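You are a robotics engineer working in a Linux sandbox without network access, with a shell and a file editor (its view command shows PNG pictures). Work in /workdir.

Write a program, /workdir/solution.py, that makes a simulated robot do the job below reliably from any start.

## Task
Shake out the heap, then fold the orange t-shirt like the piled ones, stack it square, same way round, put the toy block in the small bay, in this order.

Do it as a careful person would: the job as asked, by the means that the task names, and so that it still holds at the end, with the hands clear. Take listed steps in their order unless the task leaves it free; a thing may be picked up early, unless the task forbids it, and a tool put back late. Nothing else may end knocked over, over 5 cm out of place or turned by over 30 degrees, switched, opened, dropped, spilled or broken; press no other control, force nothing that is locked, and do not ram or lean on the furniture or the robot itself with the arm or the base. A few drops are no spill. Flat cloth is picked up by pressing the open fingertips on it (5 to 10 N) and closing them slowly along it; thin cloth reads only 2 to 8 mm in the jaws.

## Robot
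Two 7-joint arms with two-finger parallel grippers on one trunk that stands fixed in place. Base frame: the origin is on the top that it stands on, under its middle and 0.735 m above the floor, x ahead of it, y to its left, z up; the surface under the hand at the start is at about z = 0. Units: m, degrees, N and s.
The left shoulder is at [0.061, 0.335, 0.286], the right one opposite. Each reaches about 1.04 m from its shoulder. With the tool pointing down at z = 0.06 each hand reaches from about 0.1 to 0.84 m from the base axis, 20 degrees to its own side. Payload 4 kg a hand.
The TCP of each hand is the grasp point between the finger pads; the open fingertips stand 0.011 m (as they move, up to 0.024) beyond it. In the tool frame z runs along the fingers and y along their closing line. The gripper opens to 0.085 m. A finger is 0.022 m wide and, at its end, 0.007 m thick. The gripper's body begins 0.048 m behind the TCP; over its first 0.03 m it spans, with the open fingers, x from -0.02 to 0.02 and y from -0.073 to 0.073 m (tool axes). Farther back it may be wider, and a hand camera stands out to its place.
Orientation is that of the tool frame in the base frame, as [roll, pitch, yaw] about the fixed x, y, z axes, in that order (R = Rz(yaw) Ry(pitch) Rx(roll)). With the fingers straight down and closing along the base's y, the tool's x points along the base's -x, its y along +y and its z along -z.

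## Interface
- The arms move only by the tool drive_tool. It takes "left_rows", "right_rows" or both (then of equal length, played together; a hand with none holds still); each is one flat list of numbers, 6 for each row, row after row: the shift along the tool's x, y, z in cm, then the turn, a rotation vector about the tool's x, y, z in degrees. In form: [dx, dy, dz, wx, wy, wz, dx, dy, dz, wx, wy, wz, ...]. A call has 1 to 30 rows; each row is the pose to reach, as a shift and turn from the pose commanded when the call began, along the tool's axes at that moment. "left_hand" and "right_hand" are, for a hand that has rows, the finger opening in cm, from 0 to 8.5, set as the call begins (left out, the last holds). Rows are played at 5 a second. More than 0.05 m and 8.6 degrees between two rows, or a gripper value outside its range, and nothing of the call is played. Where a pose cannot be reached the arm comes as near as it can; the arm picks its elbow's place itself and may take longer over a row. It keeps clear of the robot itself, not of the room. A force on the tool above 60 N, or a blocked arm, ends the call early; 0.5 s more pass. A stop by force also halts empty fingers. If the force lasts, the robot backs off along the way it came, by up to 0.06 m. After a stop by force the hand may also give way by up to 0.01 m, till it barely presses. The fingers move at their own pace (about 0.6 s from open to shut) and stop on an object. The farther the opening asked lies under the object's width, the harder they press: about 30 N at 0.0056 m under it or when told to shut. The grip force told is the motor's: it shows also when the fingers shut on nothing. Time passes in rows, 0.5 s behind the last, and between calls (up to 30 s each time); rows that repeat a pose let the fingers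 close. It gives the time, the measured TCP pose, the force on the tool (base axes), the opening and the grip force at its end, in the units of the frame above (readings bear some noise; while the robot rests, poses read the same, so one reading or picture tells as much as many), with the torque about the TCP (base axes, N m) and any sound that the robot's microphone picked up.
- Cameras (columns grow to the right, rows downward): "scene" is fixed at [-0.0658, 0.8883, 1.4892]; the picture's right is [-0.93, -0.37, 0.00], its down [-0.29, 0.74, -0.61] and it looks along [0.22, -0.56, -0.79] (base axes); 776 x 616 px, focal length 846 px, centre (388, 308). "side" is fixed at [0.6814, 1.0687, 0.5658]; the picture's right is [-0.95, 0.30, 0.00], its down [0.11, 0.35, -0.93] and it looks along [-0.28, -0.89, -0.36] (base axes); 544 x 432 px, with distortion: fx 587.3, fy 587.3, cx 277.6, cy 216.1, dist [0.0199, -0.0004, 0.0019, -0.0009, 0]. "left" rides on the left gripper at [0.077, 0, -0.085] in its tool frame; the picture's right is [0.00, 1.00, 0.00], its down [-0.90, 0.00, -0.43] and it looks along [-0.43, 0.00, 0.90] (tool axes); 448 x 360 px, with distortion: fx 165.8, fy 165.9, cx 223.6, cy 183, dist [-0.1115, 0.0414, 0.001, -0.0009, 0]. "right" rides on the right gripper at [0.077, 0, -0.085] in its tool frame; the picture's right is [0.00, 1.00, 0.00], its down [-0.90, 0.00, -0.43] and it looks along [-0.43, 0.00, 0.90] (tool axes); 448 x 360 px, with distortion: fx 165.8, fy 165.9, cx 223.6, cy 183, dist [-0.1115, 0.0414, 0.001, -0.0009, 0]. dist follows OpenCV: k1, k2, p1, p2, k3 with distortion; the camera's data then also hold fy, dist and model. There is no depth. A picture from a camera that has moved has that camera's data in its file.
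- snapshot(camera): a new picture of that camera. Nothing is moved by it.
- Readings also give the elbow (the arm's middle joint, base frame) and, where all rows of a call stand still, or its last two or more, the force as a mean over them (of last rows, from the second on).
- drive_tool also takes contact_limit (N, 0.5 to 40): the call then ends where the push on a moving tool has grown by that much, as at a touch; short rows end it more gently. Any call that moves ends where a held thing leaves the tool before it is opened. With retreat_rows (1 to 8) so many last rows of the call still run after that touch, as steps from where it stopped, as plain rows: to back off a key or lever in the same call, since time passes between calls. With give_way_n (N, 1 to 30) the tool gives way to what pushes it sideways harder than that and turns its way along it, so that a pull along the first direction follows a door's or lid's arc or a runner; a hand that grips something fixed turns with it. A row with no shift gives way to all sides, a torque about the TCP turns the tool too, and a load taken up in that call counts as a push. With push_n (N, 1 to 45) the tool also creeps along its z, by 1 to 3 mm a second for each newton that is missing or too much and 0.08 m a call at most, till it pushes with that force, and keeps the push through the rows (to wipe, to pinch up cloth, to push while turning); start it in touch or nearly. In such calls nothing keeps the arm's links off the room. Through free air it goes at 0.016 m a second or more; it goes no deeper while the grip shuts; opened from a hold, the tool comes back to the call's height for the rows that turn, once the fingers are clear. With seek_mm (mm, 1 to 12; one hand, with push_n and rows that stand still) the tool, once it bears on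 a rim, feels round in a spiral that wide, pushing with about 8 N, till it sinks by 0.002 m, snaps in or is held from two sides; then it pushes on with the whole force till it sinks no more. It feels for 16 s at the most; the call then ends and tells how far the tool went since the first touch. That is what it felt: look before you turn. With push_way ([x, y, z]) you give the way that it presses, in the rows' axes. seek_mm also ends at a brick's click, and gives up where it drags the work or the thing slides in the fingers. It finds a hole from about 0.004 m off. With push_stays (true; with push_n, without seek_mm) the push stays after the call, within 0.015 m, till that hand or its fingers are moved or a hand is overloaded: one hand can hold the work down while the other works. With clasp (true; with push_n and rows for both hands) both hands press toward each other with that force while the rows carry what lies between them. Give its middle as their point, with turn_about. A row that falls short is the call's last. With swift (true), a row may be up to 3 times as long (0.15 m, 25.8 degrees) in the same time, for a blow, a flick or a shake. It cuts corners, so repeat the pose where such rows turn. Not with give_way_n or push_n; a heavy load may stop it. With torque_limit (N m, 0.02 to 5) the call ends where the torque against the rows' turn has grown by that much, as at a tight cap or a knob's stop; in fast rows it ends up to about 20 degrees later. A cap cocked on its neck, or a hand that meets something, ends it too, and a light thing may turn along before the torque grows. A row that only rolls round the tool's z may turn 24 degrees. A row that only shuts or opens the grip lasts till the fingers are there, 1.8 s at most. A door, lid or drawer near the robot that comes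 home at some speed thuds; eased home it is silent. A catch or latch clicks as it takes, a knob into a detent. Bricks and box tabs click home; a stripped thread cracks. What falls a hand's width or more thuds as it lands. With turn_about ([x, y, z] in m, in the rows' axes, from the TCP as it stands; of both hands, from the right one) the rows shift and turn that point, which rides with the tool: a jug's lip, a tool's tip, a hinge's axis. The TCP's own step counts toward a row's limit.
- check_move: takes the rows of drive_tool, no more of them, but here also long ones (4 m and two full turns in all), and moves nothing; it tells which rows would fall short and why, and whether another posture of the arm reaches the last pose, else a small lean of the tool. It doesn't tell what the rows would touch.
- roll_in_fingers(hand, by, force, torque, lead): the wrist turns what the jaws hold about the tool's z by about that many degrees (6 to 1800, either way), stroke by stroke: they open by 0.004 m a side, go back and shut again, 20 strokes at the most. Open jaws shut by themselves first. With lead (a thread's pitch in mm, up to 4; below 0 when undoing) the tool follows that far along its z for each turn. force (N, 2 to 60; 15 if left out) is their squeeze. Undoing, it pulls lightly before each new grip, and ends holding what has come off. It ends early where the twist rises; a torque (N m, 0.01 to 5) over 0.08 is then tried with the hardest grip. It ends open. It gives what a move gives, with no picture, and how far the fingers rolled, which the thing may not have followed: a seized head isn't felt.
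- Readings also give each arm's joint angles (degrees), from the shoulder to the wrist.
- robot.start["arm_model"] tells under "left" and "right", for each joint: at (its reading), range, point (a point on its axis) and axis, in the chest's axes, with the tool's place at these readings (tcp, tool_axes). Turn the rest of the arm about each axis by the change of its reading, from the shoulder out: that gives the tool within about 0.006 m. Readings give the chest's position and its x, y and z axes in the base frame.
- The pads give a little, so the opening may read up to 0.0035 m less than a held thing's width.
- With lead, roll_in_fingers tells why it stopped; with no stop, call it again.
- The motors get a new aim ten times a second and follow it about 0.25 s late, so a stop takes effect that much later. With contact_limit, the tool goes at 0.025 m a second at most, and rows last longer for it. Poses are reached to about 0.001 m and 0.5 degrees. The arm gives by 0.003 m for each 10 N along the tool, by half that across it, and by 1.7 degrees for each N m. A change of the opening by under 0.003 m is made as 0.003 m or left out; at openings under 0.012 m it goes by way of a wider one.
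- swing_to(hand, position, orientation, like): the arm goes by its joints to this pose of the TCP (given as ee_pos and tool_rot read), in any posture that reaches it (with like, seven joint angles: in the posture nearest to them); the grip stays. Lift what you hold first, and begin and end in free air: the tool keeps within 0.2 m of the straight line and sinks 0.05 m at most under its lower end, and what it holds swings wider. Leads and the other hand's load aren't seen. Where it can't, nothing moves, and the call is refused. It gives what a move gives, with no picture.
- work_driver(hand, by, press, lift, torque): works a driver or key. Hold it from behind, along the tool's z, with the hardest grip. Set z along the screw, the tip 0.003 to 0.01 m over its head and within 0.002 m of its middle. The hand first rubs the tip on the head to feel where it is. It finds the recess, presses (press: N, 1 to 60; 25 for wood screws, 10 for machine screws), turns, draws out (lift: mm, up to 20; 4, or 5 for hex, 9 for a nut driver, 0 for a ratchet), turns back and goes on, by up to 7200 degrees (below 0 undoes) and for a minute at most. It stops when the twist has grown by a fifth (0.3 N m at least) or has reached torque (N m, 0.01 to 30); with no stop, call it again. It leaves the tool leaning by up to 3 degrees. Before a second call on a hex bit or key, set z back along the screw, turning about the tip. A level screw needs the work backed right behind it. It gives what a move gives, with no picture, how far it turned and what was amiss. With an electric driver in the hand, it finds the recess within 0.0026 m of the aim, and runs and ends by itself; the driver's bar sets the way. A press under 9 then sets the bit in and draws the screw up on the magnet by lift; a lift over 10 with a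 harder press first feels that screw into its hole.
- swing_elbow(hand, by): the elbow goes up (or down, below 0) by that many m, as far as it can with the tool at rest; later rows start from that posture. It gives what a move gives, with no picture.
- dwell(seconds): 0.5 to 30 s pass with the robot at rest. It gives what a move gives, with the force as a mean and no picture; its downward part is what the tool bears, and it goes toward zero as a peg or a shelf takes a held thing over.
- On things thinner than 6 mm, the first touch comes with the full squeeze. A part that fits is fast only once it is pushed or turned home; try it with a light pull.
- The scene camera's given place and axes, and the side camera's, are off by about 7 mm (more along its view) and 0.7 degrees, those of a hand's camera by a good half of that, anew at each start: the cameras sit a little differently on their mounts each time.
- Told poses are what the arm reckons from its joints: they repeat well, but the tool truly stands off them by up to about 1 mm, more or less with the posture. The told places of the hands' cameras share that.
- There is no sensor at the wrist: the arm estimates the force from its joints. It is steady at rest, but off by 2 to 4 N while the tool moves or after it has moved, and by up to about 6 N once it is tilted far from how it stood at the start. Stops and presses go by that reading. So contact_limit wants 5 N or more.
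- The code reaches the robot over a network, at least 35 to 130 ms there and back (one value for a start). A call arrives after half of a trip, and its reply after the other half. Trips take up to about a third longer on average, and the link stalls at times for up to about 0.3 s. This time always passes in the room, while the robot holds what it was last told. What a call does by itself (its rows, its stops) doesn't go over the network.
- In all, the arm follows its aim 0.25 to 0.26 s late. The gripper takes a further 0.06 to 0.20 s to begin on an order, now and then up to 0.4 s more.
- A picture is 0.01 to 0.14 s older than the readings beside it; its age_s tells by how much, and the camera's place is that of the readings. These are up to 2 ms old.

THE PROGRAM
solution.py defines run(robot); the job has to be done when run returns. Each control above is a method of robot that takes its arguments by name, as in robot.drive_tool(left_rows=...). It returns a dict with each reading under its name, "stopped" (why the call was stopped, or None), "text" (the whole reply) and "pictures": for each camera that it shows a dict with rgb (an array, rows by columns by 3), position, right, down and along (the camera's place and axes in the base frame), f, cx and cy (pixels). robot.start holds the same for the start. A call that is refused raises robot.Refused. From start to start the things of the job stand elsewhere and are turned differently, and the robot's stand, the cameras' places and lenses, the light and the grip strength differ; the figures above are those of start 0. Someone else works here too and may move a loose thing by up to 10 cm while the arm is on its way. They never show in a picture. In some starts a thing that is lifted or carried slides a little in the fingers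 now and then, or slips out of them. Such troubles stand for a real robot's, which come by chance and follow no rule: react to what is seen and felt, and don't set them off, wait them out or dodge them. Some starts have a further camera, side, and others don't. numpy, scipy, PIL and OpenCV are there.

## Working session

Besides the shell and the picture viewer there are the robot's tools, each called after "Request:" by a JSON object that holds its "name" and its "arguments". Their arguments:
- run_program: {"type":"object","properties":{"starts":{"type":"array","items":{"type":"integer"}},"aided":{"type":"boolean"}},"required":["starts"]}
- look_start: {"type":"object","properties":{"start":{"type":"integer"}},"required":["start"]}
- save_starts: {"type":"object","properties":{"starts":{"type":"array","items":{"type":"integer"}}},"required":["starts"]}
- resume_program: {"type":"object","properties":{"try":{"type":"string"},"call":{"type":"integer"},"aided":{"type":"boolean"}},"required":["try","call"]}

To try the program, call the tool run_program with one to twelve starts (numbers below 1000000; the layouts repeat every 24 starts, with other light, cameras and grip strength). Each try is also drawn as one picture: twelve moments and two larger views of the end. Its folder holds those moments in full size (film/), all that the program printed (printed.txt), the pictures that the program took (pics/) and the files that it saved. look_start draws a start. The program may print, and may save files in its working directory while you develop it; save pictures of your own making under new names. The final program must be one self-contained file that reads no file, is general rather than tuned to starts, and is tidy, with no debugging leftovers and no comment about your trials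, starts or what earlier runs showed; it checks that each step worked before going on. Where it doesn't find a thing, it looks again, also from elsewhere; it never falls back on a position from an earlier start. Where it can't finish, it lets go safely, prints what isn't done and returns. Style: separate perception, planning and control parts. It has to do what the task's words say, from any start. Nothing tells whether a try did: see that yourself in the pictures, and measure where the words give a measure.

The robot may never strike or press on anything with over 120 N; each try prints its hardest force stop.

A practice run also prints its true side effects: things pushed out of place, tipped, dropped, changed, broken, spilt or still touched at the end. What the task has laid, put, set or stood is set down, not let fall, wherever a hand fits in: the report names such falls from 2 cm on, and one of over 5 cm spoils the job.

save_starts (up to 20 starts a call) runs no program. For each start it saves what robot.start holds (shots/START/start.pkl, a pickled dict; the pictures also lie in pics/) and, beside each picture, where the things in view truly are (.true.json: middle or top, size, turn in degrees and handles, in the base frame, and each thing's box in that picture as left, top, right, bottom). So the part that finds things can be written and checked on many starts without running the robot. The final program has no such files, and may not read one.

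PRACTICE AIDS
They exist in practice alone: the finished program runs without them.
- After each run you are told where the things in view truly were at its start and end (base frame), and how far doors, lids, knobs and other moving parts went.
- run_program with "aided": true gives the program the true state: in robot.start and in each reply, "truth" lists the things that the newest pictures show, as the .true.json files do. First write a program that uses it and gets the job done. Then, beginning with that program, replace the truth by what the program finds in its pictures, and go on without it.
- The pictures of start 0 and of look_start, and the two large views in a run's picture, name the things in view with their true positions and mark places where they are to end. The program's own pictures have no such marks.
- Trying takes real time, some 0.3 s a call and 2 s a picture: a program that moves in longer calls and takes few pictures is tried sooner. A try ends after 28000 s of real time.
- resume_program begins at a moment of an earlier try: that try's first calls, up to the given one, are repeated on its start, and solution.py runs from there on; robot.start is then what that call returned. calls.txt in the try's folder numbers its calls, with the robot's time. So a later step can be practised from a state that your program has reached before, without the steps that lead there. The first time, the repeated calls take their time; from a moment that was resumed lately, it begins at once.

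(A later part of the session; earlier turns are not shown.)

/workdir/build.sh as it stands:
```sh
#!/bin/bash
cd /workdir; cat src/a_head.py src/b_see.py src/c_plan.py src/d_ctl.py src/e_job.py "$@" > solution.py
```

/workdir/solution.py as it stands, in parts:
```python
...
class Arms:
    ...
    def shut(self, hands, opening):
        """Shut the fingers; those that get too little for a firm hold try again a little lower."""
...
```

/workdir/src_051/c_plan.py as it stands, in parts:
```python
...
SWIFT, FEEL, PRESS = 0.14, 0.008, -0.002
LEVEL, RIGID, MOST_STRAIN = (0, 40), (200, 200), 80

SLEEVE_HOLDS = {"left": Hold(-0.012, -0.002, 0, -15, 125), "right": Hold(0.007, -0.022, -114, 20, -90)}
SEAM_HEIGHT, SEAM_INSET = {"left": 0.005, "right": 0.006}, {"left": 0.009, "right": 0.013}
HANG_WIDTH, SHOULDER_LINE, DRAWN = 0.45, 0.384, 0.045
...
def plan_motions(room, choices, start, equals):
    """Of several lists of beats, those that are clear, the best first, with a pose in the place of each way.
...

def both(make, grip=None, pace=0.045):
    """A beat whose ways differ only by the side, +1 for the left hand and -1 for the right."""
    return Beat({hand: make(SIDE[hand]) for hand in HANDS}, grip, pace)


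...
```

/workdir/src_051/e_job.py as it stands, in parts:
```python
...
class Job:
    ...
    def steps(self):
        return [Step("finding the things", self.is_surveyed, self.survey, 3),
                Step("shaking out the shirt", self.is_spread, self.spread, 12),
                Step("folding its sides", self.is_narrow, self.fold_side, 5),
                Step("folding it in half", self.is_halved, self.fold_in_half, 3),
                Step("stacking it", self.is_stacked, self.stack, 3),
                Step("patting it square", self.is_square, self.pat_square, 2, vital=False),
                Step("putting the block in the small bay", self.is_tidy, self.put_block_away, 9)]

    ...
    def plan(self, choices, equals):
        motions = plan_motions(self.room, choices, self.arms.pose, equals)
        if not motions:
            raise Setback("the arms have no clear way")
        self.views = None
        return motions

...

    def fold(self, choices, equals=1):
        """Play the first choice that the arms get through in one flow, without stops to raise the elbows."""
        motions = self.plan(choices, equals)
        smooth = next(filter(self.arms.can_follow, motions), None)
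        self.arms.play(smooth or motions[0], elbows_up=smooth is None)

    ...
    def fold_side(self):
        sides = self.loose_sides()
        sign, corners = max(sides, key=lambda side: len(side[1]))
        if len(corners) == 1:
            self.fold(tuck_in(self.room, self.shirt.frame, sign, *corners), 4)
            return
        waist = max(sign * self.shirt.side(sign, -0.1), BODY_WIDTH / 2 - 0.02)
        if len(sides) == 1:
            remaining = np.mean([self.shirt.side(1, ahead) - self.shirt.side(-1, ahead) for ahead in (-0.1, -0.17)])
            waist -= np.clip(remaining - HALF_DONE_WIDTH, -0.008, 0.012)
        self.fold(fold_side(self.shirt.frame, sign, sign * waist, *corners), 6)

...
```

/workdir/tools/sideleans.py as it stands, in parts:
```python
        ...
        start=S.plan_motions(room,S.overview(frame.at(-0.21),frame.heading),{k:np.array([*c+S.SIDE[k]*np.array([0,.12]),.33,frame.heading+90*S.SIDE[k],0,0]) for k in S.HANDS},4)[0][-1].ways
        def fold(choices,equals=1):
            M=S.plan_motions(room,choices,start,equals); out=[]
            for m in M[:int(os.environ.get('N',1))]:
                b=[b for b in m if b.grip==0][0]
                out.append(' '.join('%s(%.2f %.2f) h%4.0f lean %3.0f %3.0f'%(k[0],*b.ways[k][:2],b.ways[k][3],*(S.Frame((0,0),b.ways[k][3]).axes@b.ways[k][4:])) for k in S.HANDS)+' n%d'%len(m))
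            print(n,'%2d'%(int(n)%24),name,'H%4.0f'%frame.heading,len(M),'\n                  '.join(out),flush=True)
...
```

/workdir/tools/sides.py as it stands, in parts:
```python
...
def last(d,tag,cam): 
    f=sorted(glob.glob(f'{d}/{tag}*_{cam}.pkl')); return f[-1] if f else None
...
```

```bash
cd /workdir && (N=12 timeout 100 python -m tools.sideleans 36 6466 6520 6599 > /tmp/a.txt 2>&1; N=12 timeout 100 python -m tools.sideleans 38 7042 7120 7199 >> /tmp/a.txt 2>&1) & cd /workdir; N=12 timeout 100 python -m tools.sideleans 52 7594 7672 7775 7516 > /tmp/b.txt; wait; cat /tmp/a.txt /tmp/b.txt | awk '/^[0-9]/{show=($0 ~ /r\(0\.[45][0-9] 0\.[345]/ || $0 ~ /l\(0\.[45][0-9] 0\.[45]/)} show'; sed -n 1,19p src/c_plan.py
```

```text
6466 10 060 H  22 12 l(0.22 0.40) h  47 lean -30  -0 r(0.50 0.45) h  22 lean  50   0 n19
                  l(0.22 0.40) h  47 lean -30  -0 r(0.50 0.45) h  22 lean  50   0 n32
                  l(0.50 0.45) h  22 lean   0   0 r(0.22 0.40) h  -3 lean -20  10 n19
                  l(0.22 0.40) h  22 lean -20  -0 r(0.50 0.45) h  22 lean  50  10 n19
                  l(0.22 0.40) h  22 lean -20  -0 r(0.50 0.45) h  22 lean  50  10 n32
                  l(0.50 0.45) h  22 lean   0   0 r(0.22 0.40) h  -3 lean -20  10 n32
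                  l(0.50 0.45) h  22 lean   0   0 r(0.24 0.36) h  22 lean -10  10 n19
                  l(0.50 0.45) h  22 lean   0   0 r(0.24 0.36) h  47 lean  30  10 n19
                  l(0.24 0.36) h  47 lean -40  -0 r(0.50 0.45) h  22 lean  40  10 n19
                  l(0.22 0.40) h  -3 lean -20 -10 r(0.50 0.45) h  22 lean  40  10 n19
                  l(0.22 0.40) h  -3 lean -20 -10 r(0.50 0.45) h  22 lean  40  10 n32
                  l(0.24 0.36) h  22 lean -20 -10 r(0.50 0.45) h  22 lean  40  10 n19
6520 16 054 H  27 11 l(0.16 0.40) h  52 lean -30  -0 r(0.45 0.45) h  27 lean  50   0 n19
                  l(0.16 0.40) h  52 lean -30  -0 r(0.45 0.45) h  27 lean  50   0 n32
                  l(0.45 0.45) h  27 lean   0   0 r(0.16 0.40) h   2 lean -20  10 n19
                  l(0.18 0.36) h  52 lean -40  -0 r(0.45 0.45) h  27 lean  40   0 n19
                  l(0.45 0.45) h  27 lean   0   0 r(0.16 0.40) h   2 lean -20  10 n32
                  l(0.45 0.45) h  27 lean  10   0 r(0.18 0.36) h  27 lean -10  10 n19
                  l(0.16 0.40) h   2 lean -30 -10 r(0.45 0.45) h  27 lean  40  10 n19
                  l(0.16 0.40) h   2 lean -30 -10 r(0.45 0.45) h  27 lean  40  10 n32
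                  l(0.18 0.36) h  27 lean -30 -10 r(0.45 0.45) h  27 lean  40  10 n19
                  l(0.45 0.45) h  27 lean  10   0 r(0.16 0.40) h  52 lean   0  20 n19
                  l(0.45 0.45) h  27 lean  10   0 r(0.16 0.40) h  52 lean   0  20 n32
6599 23 044 H  22 5 l(0.20 0.49) h  22 lean -20   0 r(0.49 0.51) h  22 lean  60  10 n19
                  l(0.20 0.49) h  47 lean -20   0 r(0.49 0.51) h  22 lean  60  10 n19
                  l(0.20 0.49) h  22 lean -20   0 r(0.49 0.51) h  22 lean  60  10 n32
                  l(0.20 0.49) h  47 lean -20   0 r(0.49 0.51) h  22 lean  60  10 n32
                  l(0.21 0.44) h  47 lean -20   0 r(0.49 0.51) h  22 lean  60  10 n19
7042 10 066 H  20 7 l(0.18 0.46) h  20 lean -20  -0 r(0.47 0.48) h  20 lean  50  10 n19
                  l(0.18 0.46) h  45 lean -20   0 r(0.47 0.48) h  20 lean  50  10 n19
                  l(0.18 0.46) h  20 lean -20  -0 r(0.47 0.48) h  20 lean  50  10 n32
                  l(0.18 0.46) h  45 lean -20   0 r(0.47 0.48) h  20 lean  50  10 n32
                  l(0.47 0.48) h  20 lean   0   0 r(0.19 0.42) h  -5 lean -20  10 n19
                  l(0.19 0.42) h  45 lean -30   0 r(0.47 0.48) h  20 lean  50  10 n19
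                  l(0.19 0.42) h  20 lean -20 -10 r(0.47 0.48) h  20 lean  50  10 n19
7042 10 069 H  20 11 l(0.18 0.46) h  45 lean -40   0 r(0.47 0.48) h  20 lean  60   0 n19
                  l(0.18 0.46) h  20 lean -20  -0 r(0.47 0.48) h  20 lean  50  10 n19
                  l(0.18 0.46) h  20 lean -20  -0 r(0.47 0.48) h  20 lean  50  10 n32
                  l(0.18 0.46) h  45 lean -20   0 r(0.47 0.48) h  20 lean  50  10 n32
                  l(0.47 0.48) h  20 lean   0   0 r(0.19 0.42) h  -5 lean -20  10 n19
                  l(0.19 0.42) h  45 lean -30   0 r(0.47 0.48) h  20 lean  50  10 n19
                  l(0.19 0.42) h  20 lean -20 -10 r(0.47 0.48) h  20 lean  50  10 n19
                  l(0.47 0.48) h  20 lean  10   0 r(0.18 0.46) h  20 lean -10  20 n19
                  l(0.47 0.48) h  20 lean  10   0 r(0.18 0.46) h  20 lean -10  20 n32
                  l(0.47 0.48) h  20 lean  10   0 r(0.18 0.46) h  45 lean  -0  20 n19
                  l(0.47 0.48) h  20 lean  10   0 r(0.18 0.46) h  45 lean  -0  20 n32
7120 16 052 H  29 8 l(0.16 0.42) h  29 lean -40  -0 r(0.46 0.47) h  29 lean  50   0 n19
                  l(0.16 0.42) h  54 lean -30  -0 r(0.46 0.47) h  29 lean  50   0 n19
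                  l(0.16 0.42) h  54 lean -30  -0 r(0.46 0.47) h  29 lean  50   0 n32
                  l(0.16 0.42) h  29 lean -40  -0 r(0.46 0.47) h  29 lean  50   0 n32
                  l(0.18 0.38) h  54 lean -40  -0 r(0.46 0.47) h  29 lean  50   0 n19
                  l(0.46 0.47) h  29 lean   0   0 r(0.18 0.38) h   4 lean -20  10 n19
                  l(0.46 0.47) h  29 lean  10   0 r(0.18 0.38) h  29 lean -10  10 n19
                  l(0.18 0.38) h  29 lean -30 -10 r(0.46 0.47) h  29 lean  50   0 n19
7199 23 045 H  23 7 l(0.17 0.47) h  23 lean -20  -0 r(0.49 0.51) h  23 lean  60  10 n19
                  l(0.17 0.47) h  48 lean -20   0 r(0.49 0.51) h  23 lean  60  10 n19
                  l(0.17 0.47) h  23 lean -20  -0 r(0.49 0.51) h  23 lean  60  10 n32
                  l(0.17 0.47) h  48 lean -20   0 r(0.49 0.51) h  23 lean  60  10 n32
                  l(0.19 0.43) h  48 lean -30   0 r(0.49 0.51) h  23 lean  60  10 n19
                  l(0.49 0.51) h  23 lean   0   0 r(0.17 0.47) h  -2 lean -20  20 n20
                  l(0.49 0.51) h  23 lean   0   0 r(0.17 0.47) h  -2 lean -20  20 n33
7516  4 096 H  23 11 l(0.16 0.36) h  48 lean -40  -0 r(0.46 0.40) h  23 lean  30   0 n19
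                  l(0.46 0.40) h  23 lean   0   0 r(0.16 0.36) h  -2 lean -20   0 n20
                  l(0.16 0.36) h  48 lean -40  -0 r(0.46 0.40) h  23 lean  30   0 n32
                  l(0.46 0.40) h  23 lean   0   0 r(0.16 0.36) h  -2 lean -20   0 n33
                  l(0.46 0.40) h  23 lean   0   0 r(0.18 0.32) h  -2 lean -20   0 n19
                  l(0.18 0.32) h  48 lean -40  -0 r(0.46 0.40) h  23 lean  40   0 n19
                  l(0.46 0.40) h  23 lean   0   0 r(0.16 0.36) h  23 lean -20  10 n20
                  l(0.46 0.40) h  23 lean   0   0 r(0.16 0.36) h  23 lean -20  10 n33
                  l(0.46 0.40) h  23 lean  10   0 r(0.18 0.32) h  48 lean -10  10 n19
                  l(0.16 0.36) h  -2 lean -30 -10 r(0.46 0.40) h  23 lean  40  10 n19
                  l(0.16 0.36) h  -2 lean -30 -10 r(0.46 0.40) h  23 lean  40  10 n32
7594 10 051 H  20 8 l(0.22 0.43) h  45 lean -30  -0 r(0.52 0.44) h  20 lean  60  -0 n19
                  l(0.22 0.43) h  20 lean -30   0 r(0.52 0.44) h  20 lean  60  -0 n19
                  l(0.22 0.43) h  45 lean -30  -0 r(0.52 0.44) h  20 lean  60  -0 n32
                  l(0.22 0.43) h  20 lean -30   0 r(0.52 0.44) h  20 lean  60  -0 n32
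                  l(0.23 0.38) h  45 lean -40  -0 r(0.52 0.44) h  20 lean  50  -0 n19
                  l(0.52 0.44) h  20 lean   0   0 r(0.23 0.38) h  -5 lean -20  10 n19
                  l(0.52 0.44) h  20 lean   0   0 r(0.23 0.38) h  20 lean -10  10 n19
                  l(0.52 0.44) h  20 lean  10  -0 r(0.23 0.38) h  45 lean  30  10 n19
7672 16 055 H  29 8 l(0.17 0.40) h  54 lean -30  -0 r(0.45 0.47) h  29 lean  50   0 n19
                  l(0.17 0.40) h  54 lean -30  -0 r(0.45 0.47) h  29 lean  50   0 n32
                  l(0.45 0.47) h  29 lean   0   0 r(0.17 0.40) h   4 lean -20  10 n19
                  l(0.17 0.40) h  29 lean -30  -0 r(0.45 0.47) h  29 lean  40  10 n19
                  l(0.45 0.47) h  29 lean   0   0 r(0.17 0.40) h   4 lean -20  10 n32
                  l(0.17 0.40) h  29 lean -30  -0 r(0.45 0.47) h  29 lean  40  10 n32
                  l(0.45 0.47) h  29 lean  10   0 r(0.20 0.36) h  29 lean -10  10 n19
                  l(0.45 0.47) h  29 lean   0   0 r(0.20 0.36) h  54 lean  20  10 n19
7672 16 078 H  29 7 l(0.16 0.42) h  54 lean -30  -0 r(0.44 0.48) h  29 lean  50   0 n33
                  l(0.16 0.42) h  54 lean -30  -0 r(0.44 0.48) h  29 lean  50   0 n19
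                  l(0.44 0.48) h  29 lean   0   0 r(0.18 0.38) h   4 lean -20  10 n19
                  l(0.44 0.48) h  29 lean  10   0 r(0.18 0.38) h  29 lean -10  10 n19
                  l(0.16 0.42) h   4 lean -20 -10 r(0.44 0.48) h  29 lean  40  10 n19
                  l(0.16 0.42) h   4 lean -20 -10 r(0.44 0.48) h  29 lean  40  10 n33
                  l(0.18 0.38) h  29 lean -30 -10 r(0.44 0.48) h  29 lean  40  10 n19
7775 23 052 H  22 8 l(0.21 0.46) h  22 lean -20   0 r(0.51 0.49) h  22 lean  60  10 n19
                  l(0.21 0.46) h  47 lean -20   0 r(0.51 0.49) h  22 lean  60  10 n19
                  l(0.21 0.46) h  22 lean -20   0 r(0.51 0.49) h  22 lean  60  10 n32
                  l(0.21 0.46) h  47 lean -20   0 r(0.51 0.49) h  22 lean  60  10 n32
                  l(0.51 0.49) h  22 lean  10  -0 r(0.23 0.42) h  -3 lean -10  10 n19
                  l(0.23 0.42) h  47 lean -30   0 r(0.51 0.49) h  22 lean  50  10 n19
                  l(0.51 0.49) h  22 lean   0   0 r(0.21 0.46) h  -3 lean -20  20 n33
                  l(0.51 0.49) h  22 lean   0   0 r(0.21 0.46) h  47 lean  40  20 n33
7775 23 077 H  22 11 l(0.21 0.47) h  22 lean -20   0 r(0.51 0.50) h  22 lean  60  10 n19
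                  l(0.21 0.47) h  47 lean -20   0 r(0.51 0.50) h  22 lean  60  10 n19
                  l(0.21 0.47) h  22 lean -20   0 r(0.51 0.50) h  22 lean  60  10 n33
                  l(0.21 0.47) h  47 lean -20   0 r(0.51 0.50) h  22 lean  60  10 n33
                  l(0.21 0.47) h  -3 lean -10 -10 r(0.51 0.50) h  22 lean  60  10 n19
                  l(0.23 0.43) h  47 lean -30   0 r(0.51 0.50) h  22 lean  60  10 n19
                  l(0.21 0.47) h  -3 lean -10 -10 r(0.51 0.50) h  22 lean  60  10 n33
                  l(0.23 0.43) h  22 lean -20 -10 r(0.51 0.50) h  22 lean  60  10 n19
                  l(0.51 0.50) h  22 lean   0   0 r(0.21 0.47) h  -3 lean -20  20 n20
                  l(0.51 0.50) h  22 lean   0   0 r(0.21 0.47) h  -3 lean -20  20 n33
                  l(0.51 0.50) h  22 lean   0   0 r(0.21 0.47) h  47 lean  40  20 n33
7775 23 101 H  22 9 l(0.21 0.48) h  22 lean -20   0 r(0.51 0.50) h  22 lean  60  10 n19
                  l(0.21 0.48) h  47 lean -20   0 r(0.51 0.50) h  22 lean  60  10 n19
                  l(0.21 0.48) h  22 lean -20   0 r(0.51 0.50) h  22 lean  60  10 n33
                  l(0.21 0.48) h  47 lean -20   0 r(0.51 0.50) h  22 lean  60  10 n33
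                  l(0.23 0.44) h  47 lean -20   0 r(0.51 0.50) h  22 lean  60  10 n19
                  l(0.51 0.50) h  22 lean  10  -0 r(0.21 0.48) h  -3 lean -10  20 n20
                  l(0.51 0.50) h  22 lean  10  -0 r(0.21 0.48) h  47 lean  10  20 n20
                  l(0.51 0.50) h  22 lean  10  -0 r(0.21 0.48) h  -3 lean -10  20 n33
                  l(0.51 0.50) h  22 lean  10  -0 r(0.21 0.48) h  47 lean  10  20 n33

# ---------------------------------------------------------------- planning

# A pose is (x, y, z, heading, lean x, lean y): the lowest point of the shut fingertips, the side
# that the hand's camera is on, and how far the fingers point off the vertical in x and y.
SHOULDER = {"left": np.array([0.061, 0.335, 0.286]), "right": np.array([0.061, -0.335, 0.286])}
UPPER_ARM, FOREARM, WRIST_TO_TIP, TCP_TO_TIP = 0.4208, 0.3143, 0.3335, 0.024
HAND_BALLS = np.array([(0, 0, -0.01, 0.022), (0, 0, -0.048, 0.028), (0, 0.043, -0.085, 0.022),
                       (0, -0.043, -0.085, 0.022), (0, 0, -0.105, 0.05), (0, 0, -0.165, 0.045),
                       (0, 0, -0.225, 0.045), (0, 0, -0.28, 0.047), (0.085, 0, -0.122, 0.028),
                       (0.06, 0, -0.185, 0.04), (0, 0, -WRIST_TO_TIP, 0.058)])
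RADII = np.r_[HAND_BALLS[:, 3], 0.045, 0.045, 0.045, 0.06, 0.047, 0.047, 0.047, 0.047]
BERTH = (RADII + 0.015 * (np.arange(len(RADII)) >= len(HAND_BALLS) - 1)).astype(np.float32)
SWAY = 0.035 * np.r_[np.zeros(len(HAND_BALLS)), 0.25, 0.5, 0.75, 1, 0.8, 0.6, 0.4, 0.2]
STAND_BALLS = np.array([(0, 0, 0.03, 0.06), (0, 0.04, 0.08, 0.05), (0, -0.04, 0.08, 0.05)]
                       + [(0, 0, z, 0.035) for z in np.arange(0.15, 0.8, 0.07)]
                       + [(0.061, y, z, 0.065) for y in (0.335, -0.335) for z in (0.03, 0.11, 0.2, 0.29)])
STAND_FEET = (Box((0, 0), 0, 0.14, 0.18), *(Box(SHOULDER[hand], 0, 0.1, 0.1) for hand in HANDS))
SHELF_DEPTH, SHELF_UNDERSIDE, POLE_RADIUS = 0.185, 0.42, 0.06
```

```bash
cd /workdir && python - <<'E'
import re
p='src/c_plan.py'; s=open(p).read()
s=s.replace('''LEVEL, RIGID, MOST_STRAIN = (0, 40), (200, 200), 80
''','''LEVEL, RIGID, MOST_STRAIN = (0, 40), (200, 200), 80
# Fingers that lean farther than this tend to slide over flat cloth instead of gathering it.
FLAT_PINCH_LEAN = 41
''')
s=s.replace('''def both(make, grip=None, pace=0.045):''','''def pinch_lean(motion):
    """How far from upright the fingers stand, at the most, where they shut."""
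    return max(np.linalg.norm(beat.ways[hand][4:]) for beat in motion if beat.grip == 0 for hand in beat.hands)


def both(make, grip=None, pace=0.045):''')
open(p,'w').write(s)
p='src/e_job.py'; s=open(p).read()
old='''    def fold(self, choices, equals=1):
        """Play the first choice that the arms get through in one flow, without stops to raise the elbows."""
        motions = self.plan(choices, equals)
'''
new='''    def fold(self, choices, equals=1, most_lean=90):
        """Play the first choice that the arms get through in one flow, without stops to raise the elbows.

        Those that pinch with more than a given lean come last.
        """
        motions = sorted(self.plan(choices, equals), key=lambda motion: pinch_lean(motion) > most_lean)
'''
assert old in s; s=s.replace(old,new)
old='sign * waist, *corners), 6)'; assert old in s; s=s.replace(old,'sign * waist, *corners), 6, FLAT_PINCH_LEAN)')
old='self.fold_side, 5)'; assert old in s; s=s.replace(old,'self.fold_side, 7)')
open(p,'w').write(s)
p='tools/sideleans.py'; s=open(p).read()
s=s.replace("def fold(choices,equals=1):","def fold(choices,equals=1,most=90):").replace("M=S.plan_motions(room,choices,start,equals);","M=sorted(S.plan_motions(room,choices,start,equals),key=lambda m:S.pinch_lean(m)>most);")
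open(p,'w').write(s)
E
./build.sh && diff out/solution_051.py solution.py; awk 'length>120' solution.py | wc -l
grep -n "def close_collar" -A10 src/c_plan.py; grep -n "^def stack" -A32 src/c_plan.py; grep -n "def with_other_aside" -A16 src/c_plan.py
timeout 60 python -m tools.sideleans 52 7594 7672 7775 7516
```

```text
508a509,510
> # Fingers that lean farther than this tend to slide over flat cloth instead of gathering it.
> FLAT_PINCH_LEAN = 41
711a714,718
> def pinch_lean(motion):
>     """How far from upright the fingers stand, at the most, where they shut."""
>     return max(np.linalg.norm(beat.ways[hand][4:]) for beat in motion if beat.grip == 0 for hand in beat.hands)
> 
> 
1243c1250
<                 Step("folding its sides", self.is_narrow, self.fold_side, 5),
---
>                 Step("folding its sides", self.is_narrow, self.fold_side, 7),
1274,1276c1281,1286
<     def fold(self, choices, equals=1):
<         """Play the first choice that the arms get through in one flow, without stops to raise the elbows."""
<         motions = self.plan(choices, equals)
---
>     def fold(self, choices, equals=1, most_lean=90):
>         """Play the first choice that the arms get through in one flow, without stops to raise the elbows.
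> 
>         Those that pinch with more than a given lean come last.
>         """
>         motions = sorted(self.plan(choices, equals), key=lambda motion: pinch_lean(motion) > most_lean)
1396c1406
<         self.fold(fold_side(self.shirt.frame, sign, sign * waist, *corners), 6)
---
>         self.fold(fold_side(self.shirt.frame, sign, sign * waist, *corners), 6, FLAT_PINCH_LEAN)
0
361:def close_collar(sleeves):
362-    """Fold the shoulders over onto the back, so that they hang on that side when the cuffs are lifted."""
363-    places = {hand: (sleeves.end(-1, SHOULDER_GRIP * SIDE[hand]), SHOULDER_GRIP * SIDE[hand]) for hand in HANDS}
364-    grips = {hand: sleeves.frame.at(ahead + 0.009, left) for hand, (ahead, left) in places.items()}
365-    ends = {hand: sleeves.frame.at(0.08, left) for hand, (_, left) in places.items()}
366-    return [turn_over(grips, ends, headings, 0.01, dict.fromkeys(HANDS, 0.06), LONG_STROKE)
367-            for headings in either_way_round(sleeves.frame.heading + 90, sleeves.frame.heading - 90)]
368-
369-
370-def in_turns(beats, first, second, aside):
371-    """The same turning over, but the second hand waits with its cloth lifted till the first is done and aside."""
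416:def stack(packet, corners, pile, base):
417-    """Take the folded shirt by the corners of its fold, carry it hanging and draw it out on the pile.
418-
419-    Taken by its front end it is turned over on the way; taken by its back end it stays as it is.
420-    """
421-    fold = np.mean([ahead for ahead, _ in corners.values()])
422-    hang, land, onward = packet.length - 0.005, PILE_TOP + STACK_UP, -np.sign(fold)
423-    start = {hand: (packet.at(ahead + 0.008 * onward, left), onward * packet.axes[0], 0)
424-             for hand, (ahead, left) in corners.items()}
425-    goal = {hand: (pile.at(onward * (ahead - fold) + STACK_AHEAD, left + STACK_LEFT), pile.axes[0],
426-                   wrap(pile.heading - packet.heading)) for hand, (ahead, left) in corners.items()}
427-
428-    def beats(headings):
429-        def held(places, ahead, z, lean, grip=None, pace=0.04, firm=(0, 0)):
430-            return Beat({hand: Way(place + ahead * along, z, headings[hand] + turn, lean * along, firm)
431-                         for hand, (place, along, turn) in places.items()}, grip, pace)
432-        plan = pinch(held(start, 0, base + 0.003, 12).ways, 0.04)
433-        plan += [held(start, 0.01, base + 0.04, 8), held(start, 0.25 * hang, base + 0.55 * hang, 5),
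434-                 held(start, 0.5 * hang, base + hang, 0), held(start, 0.5 * hang, PILE_TOP + hang + 0.04, 0),
435-                 held(goal, hang + 0.02, PILE_TOP + hang + 0.04, -10),
436-                 held(goal, hang + 0.03, PILE_TOP + hang - 0.01, -10)]
437-        plan += [held(goal, ahead * hang, land + up * hang, STACK_LEAN * (1 - up), None, 0.03, (0, 0.5 * (up < 0.2)))
438-                 for ahead, up in ((0.9, 0.8), (0.6, 0.62), (0.35, 0.38), (0.14, 0.16), (0.04, 0.04))]
439-        return plan + [held(goal, 0.012 - length, land + lift, STACK_LEAN, 0.025 if k == 0 else None, 0.03,
440-                            (0, 1 if lift < 0.02 else 0)) for k, (length, lift) in enumerate(STACK_STROKE)]
441-    return [beats(crosswise(packet.heading, ease)) for ease in (0, 20, 40)]
442-
443-
444-def pat_sides(packet, half_width):
445-    """Push the shoulders of the stacked shirt in from both sides, with the fingertips just above the pile."""
446-    clear, home, low = half_width + 0.022, FOLD_WIDTH / 2, PILE_TOP + 0.002
447-
448-    def beats(headings):
497:def with_other_aside(room, hand, choices):
498-    """The same motions of one hand, after the other has gone to wait somewhere in front of its own shoulder."""
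499-    other = HANDS[hand == "left"]
500-    shoulder = room.wall.local(SHOULDER[other])[1]
501-    outside, inside = max(shoulder + 0.2 * SIDE[other], room.side_wall + 0.08), shoulder - 0.17 * SIDE[other]
502-    places = [room.wall.at(ahead, across) for across in (outside, inside) for ahead in (-0.42, -0.3)]
503-    places = sorted(places, key=lambda place: place[0] < SHOULDER[other][0] + 0.05)[:2]
504-    return [[Beat({other: Way(place, 0.26, room.wall.heading)})] + beats for place in places for beats in choices]
505-
506-
507-def key_cost(room, choices):
508-    """The cost of the easiest of these motions, judged by a few of its beats."""
509-    costs = []
510-    for beats in choices:
511-        keys = [beat for k, beat in enumerate(beats[:0:-1]) if beat.grip is not None or k % 2 == 0][::-1]
512-        costs.append(choose_leans(room, {hand: [beat.ways[hand] for beat in keys] for hand in HANDS})[0])
513-    return min(costs)
7516  4 096 H  23 11 l(0.16 0.36) h  48 lean -40  -0 r(0.46 0.40) h  23 lean  30   0 n19
7516  4 112 H  23 17 l(0.58 0.12) h  23 lean   0   0 r(0.34 -0.07) h  23 lean   0   0 n19
7594 10 051 H  20 8 l(0.52 0.44) h  20 lean   0   0 r(0.23 0.38) h  -5 lean -20  10 n19
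7594 10 071 H  20 16 l(0.62 0.18) h  20 lean   0   0 r(0.37 -0.00) h  20 lean   0   0 n19
7672 16 055 H  29 8 l(0.45 0.47) h  29 lean   0   0 r(0.17 0.40) h   4 lean -20  10 n19
7672 16 078 H  29 7 l(0.44 0.48) h  29 lean   0   0 r(0.18 0.38) h   4 lean -20  10 n19
7672 16 095 H  29 16 l(0.58 0.23) h  29 lean   0   0 r(0.39 0.02) h   4 lean   0   0 n19
7775 23 052 H  22 8 l(0.51 0.49) h  22 lean  10  -0 r(0.23 0.42) h  -3 lean -10  10 n19
7775 23 077 H  22 11 l(0.51 0.50) h  22 lean   0   0 r(0.21 0.47) h  -3 lean -20  20 n20
7775 23 101 H  22 9 l(0.51 0.50) h  22 lean  10  -0 r(0.21 0.48) h  -3 lean -10  20 n20
7775 23 121 H  22 16 l(0.61 0.24) h  22 lean   0   0 r(0.39 0.05) h  -3 lean   0   0 n19
```

Request:
{"name": "run_program", "arguments": {"starts": [7823,7840,7858,7895,7912,7930,7967,7984,8002,8020,8047,8085], "aided": false}}

```text
start 7823: the program ran to its end; ended at 320 s after 178 calls; force stops 0; side effects: none; picture: runs/054_start7823/film.png
truly, at the start (base frame, m): orange t-shirt middle [0.597, 0.271, 0.032], its own corners (two of the hem, then the upper outer ends) [[0.518, 0.274, 0.001], [0.59, 0.275, 0.001], [0.637, 0.168, 0.001], [0.549, 0.353, 0.001]], the middle of its top edge [0.678, 0.241, 0.005], 21% lying open; toy block middle [0.302, 0.579, 0.02], turned -81.0 degrees; small bay top [0.173, -0.102, 0.005], turned -98.0 degrees; folded teal t-shirt middle [0.342, -0.122, 0.036], turned -97.0 degrees; folded blue t-shirt middle [0.351, -0.137, 0.015], turned -99.0 degrees; memory tray middle [0.311, -0.121, 0.009], turned -98.0 degrees; blue towel middle [0.677, -0.117, 0.01], its own corners [[0.546, -0.301, 0.001], [0.767, -0.34, 0.001], [0.752, 0.111, 0.001], [0.578, 0.073, 0.001]], 59% lying open
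truly, at the end (base frame, m): orange t-shirt middle [0.339, -0.12, 0.06], its own corners (two of the hem, then the upper outer ends) [[0.441, -0.099, 0.051], [0.42, -0.188, 0.052], [0.378, -0.066, 0.056], [0.351, -0.134, 0.055]], the middle of its top edge [0.452, -0.119, 0.048], 26% lying open; toy block middle [0.177, -0.101, 0.025], turned 172.0 degrees; small bay top [0.173, -0.102, 0.005], turned -98.0 degrees; folded teal t-shirt middle [0.342, -0.122, 0.036], turned -97.0 degrees; memory tray middle [0.311, -0.121, 0.009], turned -98.0 degrees; folded blue t-shirt middle [0.351, -0.137, 0.015], turned -99.0 degrees; brown shipping box back bottom flap middle [-0.039, -0.141, -0.123], turned to 0.0 degrees (shut 90.0, open 0.0)
truly, parts that move: brown shipping box front bottom flap turns from 90 (shut) to 0 (open) degrees: 0 at the start, 0 to 0 on the way, 0 at the end; brown shipping box back bottom flap turns from 90 (shut) to 0 (open) degrees: 0 at the start, 0 to 0 on the way, 0 at the end
The shirt is folded and stacked, and the block is in the small bay.

start 7840: the program ran to its end; ended at 251 s after 120 calls; force stops 0; side effects: none; picture: runs/054_start7840/film.png
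truly, at the start (base frame, m): orange t-shirt middle [0.645, 0.215, 0.032], its own corners (two of the hem, then the upper outer ends) [[0.565, 0.215, 0.001], [0.638, 0.219, 0.001], [0.688, 0.114, 0.001], [0.594, 0.295, 0.001]], the middle of its top edge [0.727, 0.188, 0.005], 20% lying open; toy block middle [0.373, 0.562, 0.02], turned -97.0 degrees; small bay top [0.223, -0.242, 0.005], turned -73.0 degrees; folded teal t-shirt middle [0.384, -0.187, 0.036], turned -71.0 degrees; folded blue t-shirt middle [0.397, -0.188, 0.015], turned -74.0 degrees; memory tray middle [0.355, -0.2, 0.009], turned -73.0 degrees
truly, at the end (base frame, m): orange t-shirt middle [0.374, -0.185, 0.061], its own corners (two of the hem, then the upper outer ends) [[0.458, -0.126, 0.054], [0.489, -0.182, 0.054], [0.392, -0.102, 0.058], [0.378, -0.162, 0.059]], the middle of its top edge [0.477, -0.171, 0.055], 24% lying open; toy block middle [0.225, -0.243, 0.025], turned -163.0 degrees; small bay top [0.223, -0.242, 0.005], turned -73.0 degrees; folded teal t-shirt middle [0.384, -0.187, 0.036], turned -71.0 degrees; memory tray middle [0.355, -0.2, 0.009], turned -73.0 degrees; folded blue t-shirt middle [0.397, -0.188, 0.015], turned -74.0 degrees; brown shipping box back bottom flap middle [0.011, -0.191, -0.123], turned to 0.0 degrees (shut 90.0, open 0.0); brown shipping box front bottom flap middle [0.011, -0.021, -0.133], turned to 0.0 degrees (shut 90.0, open 0.0); brown shipping box left bottom flap middle [0.015, 0.014, -0.126], turned to 0.0 degrees (shut 90.0, open 0.0)
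truly, parts that move: brown shipping box left bottom flap turns from 90 (shut) to 0 (open) degrees: 0 at the start, 0 to 0 on the way, 0 at the end; brown shipping box front bottom flap turns from 90 (shut) to 0 (open) degrees: 0 at the start, 0 to 0 on the way, 0 at the end; brown shipping box back bottom flap turns from 90 (shut) to 0 (open) degrees: 0 at the start, 0 to 0 on the way, 0 at the end
The shirt is folded and stacked, and the block is in the small bay.

start 7858: the program ran to its end; ended at 249 s after 123 calls; force stops 0; side effects: none; picture: runs/054_start7858/film.png
truly, at the start (base frame, m): orange t-shirt middle [0.681, 0.275, 0.032], its own corners (two of the hem, then the upper outer ends) [[0.603, 0.288, 0.001], [0.675, 0.28, 0.001], [0.708, 0.169, 0.001], [0.644, 0.362, 0.001]], the middle of its top edge [0.758, 0.235, 0.005], 21% lying open; toy block middle [0.363, 0.556, 0.02], turned -99.0 degrees; small bay top [0.21, -0.212, 0.005], turned -89.0 degrees; folded teal t-shirt middle [0.38, -0.205, 0.036], turned -87.0 degrees; folded blue t-shirt middle [0.391, -0.211, 0.015], turned -90.0 degrees; memory tray middle [0.349, -0.209, 0.009], turned -89.0 degrees
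truly, at the end (base frame, m): orange t-shirt middle [0.368, -0.205, 0.061], its own corners (two of the hem, then the upper outer ends) [[0.473, -0.177, 0.051], [0.47, -0.259, 0.057], [0.41, -0.15, 0.061], [0.387, -0.251, 0.074]], the middle of its top edge [0.475, -0.191, 0.052], 24% lying open; toy block middle [0.206, -0.216, 0.025], turned -178.0 degrees; small bay top [0.21, -0.212, 0.005], turned -89.0 degrees; folded teal t-shirt middle [0.38, -0.205, 0.036], turned -87.0 degrees; memory tray middle [0.349, -0.209, 0.009], turned -89.0 degrees; folded blue t-shirt middle [0.391, -0.211, 0.015], turned -90.0 degrees
The shirt is folded and stacked, and the block is in the small bay.

start 7895: the program ran to its end; ended at 254 s after 132 calls; force stops 0; side effects: none; picture: runs/054_start7895/film.png
truly, at the start (base frame, m): orange t-shirt middle [0.597, 0.271, 0.032], its own corners (two of the hem, then the upper outer ends) [[0.518, 0.274, 0.001], [0.59, 0.275, 0.001], [0.637, 0.168, 0.001], [0.549, 0.353, 0.001]], the middle of its top edge [0.678, 0.241, 0.005], 21% lying open; toy block middle [0.302, 0.579, 0.02], turned -81.0 degrees; small bay top [0.173, -0.102, 0.005], turned -98.0 degrees; folded teal t-shirt middle [0.342, -0.122, 0.036], turned -97.0 degrees; folded blue t-shirt middle [0.351, -0.137, 0.015], turned -99.0 degrees; memory tray middle [0.311, -0.121, 0.009], turned -98.0 degrees; blue towel middle [0.677, -0.117, 0.01], its own corners [[0.546, -0.301, 0.001], [0.767, -0.34, 0.001], [0.752, 0.111, 0.001], [0.578, 0.073, 0.001]], 59% lying open
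truly, at the end (base frame, m): orange t-shirt middle [0.339, -0.104, 0.061], its own corners (two of the hem, then the upper outer ends) [[0.445, -0.096, 0.054], [0.431, -0.173, 0.058], [0.376, -0.072, 0.055], [0.371, -0.072, 0.062]], the middle of its top edge [0.442, -0.103, 0.059], 25% lying open; toy block middle [0.177, -0.092, 0.025], turned 83.0 degrees; small bay top [0.176, -0.088, 0.005], turned -98.0 degrees; folded teal t-shirt middle [0.345, -0.108, 0.036], turned -97.0 degrees; memory tray middle [0.313, -0.107, 0.009], turned -98.0 degrees; folded blue t-shirt middle [0.354, -0.123, 0.015], turned -99.0 degrees; brown shipping box back bottom flap middle [-0.039, -0.141, -0.123], turned to 0.0 degrees (shut 90.0, open 0.0)
truly, parts that move: brown shipping box left bottom flap turns from 90 (shut) to 0 (open) degrees: 0 at the start, 0 to 0 on the way, 0 at the end; brown shipping box front bottom flap turns from 90 (shut) to 0 (open) degrees: 0 at the start, 0 to 0 on the way, 0 at the end; brown shipping box back bottom flap turns from 90 (shut) to 0 (open) degrees: 0 at the start, 0 to 0 on the way, 0 at the end
The shirt is folded and stacked, and the block is in the small bay.

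start 7912: the program ran to its end; ended at 286 s after 149 calls; force stops 0; side effects: none; picture: runs/054_start7912/film.png
truly, at the start (base frame, m): orange t-shirt middle [0.645, 0.215, 0.032], its own corners (two of the hem, then the upper outer ends) [[0.565, 0.215, 0.001], [0.638, 0.219, 0.001], [0.688, 0.114, 0.001], [0.594, 0.295, 0.001]], the middle of its top edge [0.727, 0.188, 0.005], 20% lying open; toy block middle [0.373, 0.562, 0.02], turned -97.0 degrees; small bay top [0.223, -0.242, 0.005], turned -73.0 degrees; folded teal t-shirt middle [0.384, -0.187, 0.036], turned -71.0 degrees; folded blue t-shirt middle [0.397, -0.188, 0.015], turned -74.0 degrees; memory tray middle [0.355, -0.2, 0.009], turned -73.0 degrees
truly, at the end (base frame, m): orange t-shirt middle [0.375, -0.189, 0.06], its own corners (two of the hem, then the upper outer ends) [[0.459, -0.11, 0.052], [0.478, -0.192, 0.057], [0.407, -0.135, 0.06], [0.417, -0.227, 0.06]], the middle of its top edge [0.473, -0.15, 0.048], 25% lying open; toy block middle [0.226, -0.246, 0.025], turned -162.0 degrees; small bay top [0.223, -0.242, 0.005], turned -73.0 degrees; folded teal t-shirt middle [0.384, -0.188, 0.036], turned -72.0 degrees; memory tray middle [0.355, -0.2, 0.009], turned -73.0 degrees; folded blue t-shirt middle [0.397, -0.188, 0.015], turned -74.0 degrees
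The shirt is folded and stacked, and the block is in the small bay.

start 7930: the program ran to its end; ended at 244 s after 123 calls; force stops 0; side effects: none; picture: runs/054_start7930/film.png
truly, at the start (base frame, m): orange t-shirt middle [0.681, 0.275, 0.032], its own corners (two of the hem, then the upper outer ends) [[0.603, 0.288, 0.001], [0.675, 0.28, 0.001], [0.708, 0.169, 0.001], [0.644, 0.362, 0.001]], the middle of its top edge [0.758, 0.235, 0.005], 21% lying open; toy block middle [0.363, 0.556, 0.02], turned -99.0 degrees; small bay top [0.21, -0.212, 0.005], turned -89.0 degrees; folded teal t-shirt middle [0.38, -0.205, 0.036], turned -87.0 degrees; folded blue t-shirt middle [0.391, -0.211, 0.015], turned -90.0 degrees; memory tray middle [0.349, -0.209, 0.009], turned -89.0 degrees
truly, at the end (base frame, m): orange t-shirt middle [0.366, -0.199, 0.061], its own corners (two of the hem, then the upper outer ends) [[0.468, -0.155, 0.056], [0.464, -0.234, 0.057], [0.406, -0.145, 0.058], [0.388, -0.25, 0.077]], the middle of its top edge [0.472, -0.196, 0.055], 25% lying open; toy block middle [0.212, -0.214, 0.025], turned 92.0 degrees; small bay top [0.21, -0.212, 0.005], turned -89.0 degrees; folded teal t-shirt middle [0.38, -0.205, 0.036], turned -87.0 degrees; memory tray middle [0.349, -0.209, 0.009], turned -89.0 degrees; folded blue t-shirt middle [0.391, -0.211, 0.015], turned -90.0 degrees; brown shipping box back bottom flap middle [0.011, -0.191, -0.123], turned to 0.0 degrees (shut 90.0, open 0.0); brown shipping box front bottom flap middle [0.011, -0.021, -0.133], turned to 0.0 degrees (shut 90.0, open 0.0); brown shipping box left bottom flap middle [0.015, 0.014, -0.126], turned to 0.0 degrees (shut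 90.0, open 0.0)
truly, parts that move: brown shipping box left bottom flap turns from 90 (shut) to 0 (open) degrees: 0 at the start, 0 to 0 on the way, 0 at the end; brown shipping box front bottom flap turns from 90 (shut) to 0 (open) degrees: 0 at the start, 0 to 0 on the way, 0 at the end; brown shipping box back bottom flap turns from 90 (shut) to 0 (open) degrees: 0 at the start, 0 to 0 on the way, 0 at the end
The shirt is folded and stacked, and the block is in the small bay.

start 7967: the program ran to its end; ended at 276 s after 137 calls; force stops 0; side effects: none; picture: runs/054_start7967/film.png
truly, at the start (base frame, m): orange t-shirt middle [0.597, 0.271, 0.032], its own corners (two of the hem, then the upper outer ends) [[0.518, 0.274, 0.001], [0.59, 0.275, 0.001], [0.637, 0.168, 0.001], [0.549, 0.353, 0.001]], the middle of its top edge [0.678, 0.241, 0.005], 21% lying open; toy block middle [0.302, 0.579, 0.02], turned -81.0 degrees; small bay top [0.173, -0.102, 0.005], turned -98.0 degrees; folded teal t-shirt middle [0.342, -0.122, 0.036], turned -97.0 degrees; folded blue t-shirt middle [0.351, -0.137, 0.015], turned -99.0 degrees; memory tray middle [0.311, -0.121, 0.009], turned -98.0 degrees
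truly, at the end (base frame, m): orange t-shirt middle [0.334, -0.121, 0.061], its own corners (two of the hem, then the upper outer ends) [[0.438, -0.089, 0.056], [0.414, -0.169, 0.052], [0.39, -0.052, 0.061], [0.342, -0.173, 0.075]], the middle of its top edge [0.437, -0.134, 0.049], 25% lying open; toy block middle [0.175, -0.106, 0.025], turned 172.0 degrees; small bay top [0.173, -0.102, 0.005], turned -98.0 degrees; folded teal t-shirt middle [0.342, -0.122, 0.036], turned -97.0 degrees; memory tray middle [0.311, -0.121, 0.009], turned -98.0 degrees; folded blue t-shirt middle [0.351, -0.137, 0.015], turned -99.0 degrees
The shirt is folded and stacked, and the block is in the small bay.

start 7984: the program ran to its end; ended at 252 s after 128 calls; force stops 0; side effects: none; picture: runs/054_start7984/film.png
truly, at the start (base frame, m): orange t-shirt middle [0.645, 0.215, 0.032], its own corners (two of the hem, then the upper outer ends) [[0.565, 0.215, 0.001], [0.638, 0.219, 0.001], [0.688, 0.114, 0.001], [0.594, 0.295, 0.001]], the middle of its top edge [0.727, 0.188, 0.005], 20% lying open; toy block middle [0.373, 0.562, 0.02], turned -97.0 degrees; small bay top [0.223, -0.242, 0.005], turned -73.0 degrees; folded teal t-shirt middle [0.384, -0.187, 0.036], turned -71.0 degrees; folded blue t-shirt middle [0.397, -0.188, 0.015], turned -74.0 degrees; memory tray middle [0.355, -0.2, 0.009], turned -73.0 degrees
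truly, at the end (base frame, m): orange t-shirt middle [0.38, -0.186, 0.061], its own corners (two of the hem, then the upper outer ends) [[0.45, -0.095, 0.051], [0.487, -0.193, 0.051], [0.384, -0.113, 0.063], [0.4, -0.229, 0.066]], the middle of its top edge [0.489, -0.155, 0.048], 26% lying open; toy block middle [0.227, -0.241, 0.025], turned -162.0 degrees; small bay top [0.223, -0.242, 0.005], turned -73.0 degrees; folded teal t-shirt middle [0.384, -0.187, 0.036], turned -71.0 degrees; memory tray middle [0.355, -0.2, 0.009], turned -73.0 degrees; folded blue t-shirt middle [0.397, -0.188, 0.015], turned -74.0 degrees; brown shipping box back bottom flap middle [0.011, -0.191, -0.123], turned to 0.0 degrees (shut 90.0, open 0.0); brown shipping box front bottom flap middle [0.011, -0.021, -0.133], turned to 0.0 degrees (shut 90.0, open 0.0); brown shipping box left bottom flap middle [0.015, 0.014, -0.126], turned to 0.0 degrees (shut 90.0, open 0.0)
truly, parts that move: brown shipping box left bottom flap turns from 90 (shut) to 0 (open) degrees: 0 at the start, 0 to 0 on the way, 0 at the end; brown shipping box front bottom flap turns from 90 (shut) to 0 (open) degrees: 0 at the start, 0 to 0 on the way, 0 at the end; brown shipping box back bottom flap turns from 90 (shut) to 0 (open) degrees: 0 at the start, 0 to 0 on the way, 0 at the end
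The shirt is folded and stacked, and the block is in the small bay.

start 8002: the program ran to its end; ended at 267 s after 129 calls; force stops 0; side effects: none; picture: runs/054_start8002/film.png
truly, at the start (base frame, m): orange t-shirt middle [0.681, 0.275, 0.032], its own corners (two of the hem, then the upper outer ends) [[0.603, 0.288, 0.001], [0.675, 0.28, 0.001], [0.708, 0.169, 0.001], [0.644, 0.362, 0.001]], the middle of its top edge [0.758, 0.235, 0.005], 21% lying open; toy block middle [0.363, 0.556, 0.02], turned -99.0 degrees; small bay top [0.21, -0.212, 0.005], turned -89.0 degrees; folded teal t-shirt middle [0.38, -0.205, 0.036], turned -87.0 degrees; folded blue t-shirt middle [0.391, -0.211, 0.015], turned -90.0 degrees; memory tray middle [0.349, -0.209, 0.009], turned -89.0 degrees
truly, at the end (base frame, m): orange t-shirt middle [0.374, -0.199, 0.061], its own corners (two of the hem, then the upper outer ends) [[0.471, -0.164, 0.051], [0.464, -0.239, 0.059], [0.426, -0.165, 0.056], [0.388, -0.181, 0.059]], the middle of its top edge [0.478, -0.185, 0.049], 25% lying open; toy block middle [0.213, -0.213, 0.025], turned -179.0 degrees; small bay top [0.21, -0.212, 0.005], turned -89.0 degrees; folded teal t-shirt middle [0.38, -0.205, 0.036], turned -87.0 degrees; memory tray middle [0.349, -0.209, 0.009], turned -89.0 degrees; folded blue t-shirt middle [0.391, -0.211, 0.015], turned -90.0 degrees
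The shirt is folded and stacked, and the block is in the small bay.

start 8020: the program ran to its end; ended at 269 s after 133 calls; force stops 0; side effects: none; picture: runs/054_start8020/film.png
truly, at the start (base frame, m): orange t-shirt middle [0.723, 0.197, 0.032], its own corners (two of the hem, then the upper outer ends) [[0.643, 0.199, 0.001], [0.716, 0.201, 0.001], [0.763, 0.094, 0.001], [0.675, 0.278, 0.001]], the middle of its top edge [0.804, 0.167, 0.005], 21% lying open; toy block middle [0.382, 0.432, 0.02], turned -116.0 degrees; small bay top [0.252, -0.299, 0.005], turned -76.0 degrees; folded teal t-shirt middle [0.417, -0.256, 0.036], turned -75.0 degrees; folded blue t-shirt middle [0.43, -0.254, 0.015], turned -78.0 degrees; memory tray middle [0.387, -0.266, 0.009], turned -76.0 degrees; blue towel middle [0.727, -0.267, 0.01], its own corners [[0.596, -0.451, 0.001], [0.817, -0.49, 0.001], [0.802, -0.039, 0.001], [0.628, -0.077, 0.001]], 59% lying open
truly, at the end (base frame, m): orange t-shirt middle [0.409, -0.258, 0.06], its own corners (two of the hem, then the upper outer ends) [[0.48, -0.16, 0.052], [0.499, -0.268, 0.063], [0.447, -0.206, 0.062], [0.444, -0.31, 0.07]], the middle of its top edge [0.519, -0.227, 0.048], 28% lying open; toy block middle [0.254, -0.301, 0.025], turned -166.0 degrees; small bay top [0.252, -0.299, 0.005], turned -76.0 degrees; folded teal t-shirt middle [0.416, -0.256, 0.036], turned -75.0 degrees; memory tray middle [0.387, -0.266, 0.009], turned -76.0 degrees; folded blue t-shirt middle [0.43, -0.254, 0.015], turned -78.0 degrees; brown shipping box back bottom flap middle [0.011, -0.291, -0.123], turned to 0.0 degrees (shut 90.0, open 0.0); brown shipping box front bottom flap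 middle [0.011, -0.121, -0.133], turned to 0.0 degrees (shut 90.0, open 0.0); brown shipping box left bottom flap middle [0.015, -0.086, -0.126], turned to 0.0 degrees (shut 90.0, open 0.0)
truly, parts that move: brown shipping box left bottom flap turns from 90 (shut) to 0 (open) degrees: 0 at the start, 0 to 0 on the way, 0 at the end; brown shipping box front bottom flap turns from 90 (shut) to 0 (open) degrees: 0 at the start, 0 to 0 on the way, 0 at the end; brown shipping box back bottom flap turns from 90 (shut) to 0 (open) degrees: 0 at the start, 0 to 0 on the way, 0 at the end
The shirt is folded and stacked, and the block is in the small bay.

start 8047: the program ran to its end; ended at 305 s after 150 calls; force stops 0; side effects: none; picture: runs/054_start8047/film.png
truly, at the start (base frame, m): orange t-shirt middle [0.48, 0.159, 0.032], its own corners (two of the hem, then the upper outer ends) [[0.435, 0.093, 0.001], [0.473, 0.155, 0.001], [0.588, 0.137, 0.001], [0.386, 0.163, 0.001]], the middle of its top edge [0.55, 0.211, 0.005], 21% lying open; toy block middle [0.02, 0.149, 0.02], turned -25.0 degrees; small bay top [0.453, -0.422, 0.005], turned -41.0 degrees; folded teal t-shirt middle [0.563, -0.292, 0.036], turned -40.0 degrees; folded blue t-shirt middle [0.576, -0.285, 0.015], turned -43.0 degrees; memory tray middle [0.545, -0.318, 0.009], turned -41.0 degrees; blue towel middle [0.773, -0.099, 0.01], its own corners [[0.811, -0.322, 0.001], [0.995, -0.193, 0.001], [0.665, 0.116, 0.001], [0.569, -0.035, 0.001]], 59% lying open; packet of paper clips middle [0.532, 0.352, 0.021], turned -42.0 degrees
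truly, at the end (base frame, m): orange t-shirt middle [0.557, -0.299, 0.062], its own corners (two of the hem, then the upper outer ends) [[0.59, -0.198, 0.053], [0.669, -0.246, 0.052], [0.526, -0.268, 0.066], [0.56, -0.287, 0.066]], the middle of its top edge [0.62, -0.223, 0.05], 24% lying open; toy block middle [0.46, -0.42, 0.025], turned -132.0 degrees; small bay top [0.453, -0.422, 0.005], turned -41.0 degrees; folded teal t-shirt middle [0.563, -0.292, 0.036], turned -40.0 degrees; memory tray middle [0.545, -0.318, 0.009], turned -41.0 degrees; folded blue t-shirt middle [0.576, -0.285, 0.015], turned -43.0 degrees
The shirt is folded and stacked, and the block is in the small bay.

start 8085: the program ran to its end; ended at 273 s after 140 calls; force stops 0; side effects: none; picture: runs/054_start8085/film.png
truly, at the start (base frame, m): orange t-shirt middle [0.637, 0.138, 0.032], its own corners (two of the hem, then the upper outer ends) [[0.559, 0.124, 0.001], [0.63, 0.14, 0.001], [0.698, 0.046, 0.001], [0.573, 0.207, 0.001]], the middle of its top edge [0.723, 0.125, 0.005], 21% lying open; toy block middle [0.359, 0.4, 0.02], turned -104.0 degrees; small bay top [0.217, -0.449, 0.005], turned -69.0 degrees; folded teal t-shirt middle [0.375, -0.385, 0.036], turned -68.0 degrees; folded blue t-shirt middle [0.388, -0.388, 0.015], turned -71.0 degrees; memory tray middle [0.347, -0.399, 0.009], turned -69.0 degrees
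truly, at the end (base frame, m): orange t-shirt middle [0.37, -0.389, 0.061], its own corners (two of the hem, then the upper outer ends) [[0.435, -0.334, 0.06], [0.49, -0.407, 0.051], [0.4, -0.314, 0.066], [0.43, -0.418, 0.065]], the middle of its top edge [0.475, -0.346, 0.048], 26% lying open; toy block middle [0.228, -0.45, 0.025], turned 22.0 degrees; small bay top [0.217, -0.449, 0.005], turned -69.0 degrees; folded teal t-shirt middle [0.375, -0.385, 0.036], turned -68.0 degrees; memory tray middle [0.347, -0.399, 0.009], turned -69.0 degrees; folded blue t-shirt middle [0.388, -0.388, 0.015], turned -71.0 degrees
The shirt is folded and stacked, and the block is in the small bay.
```

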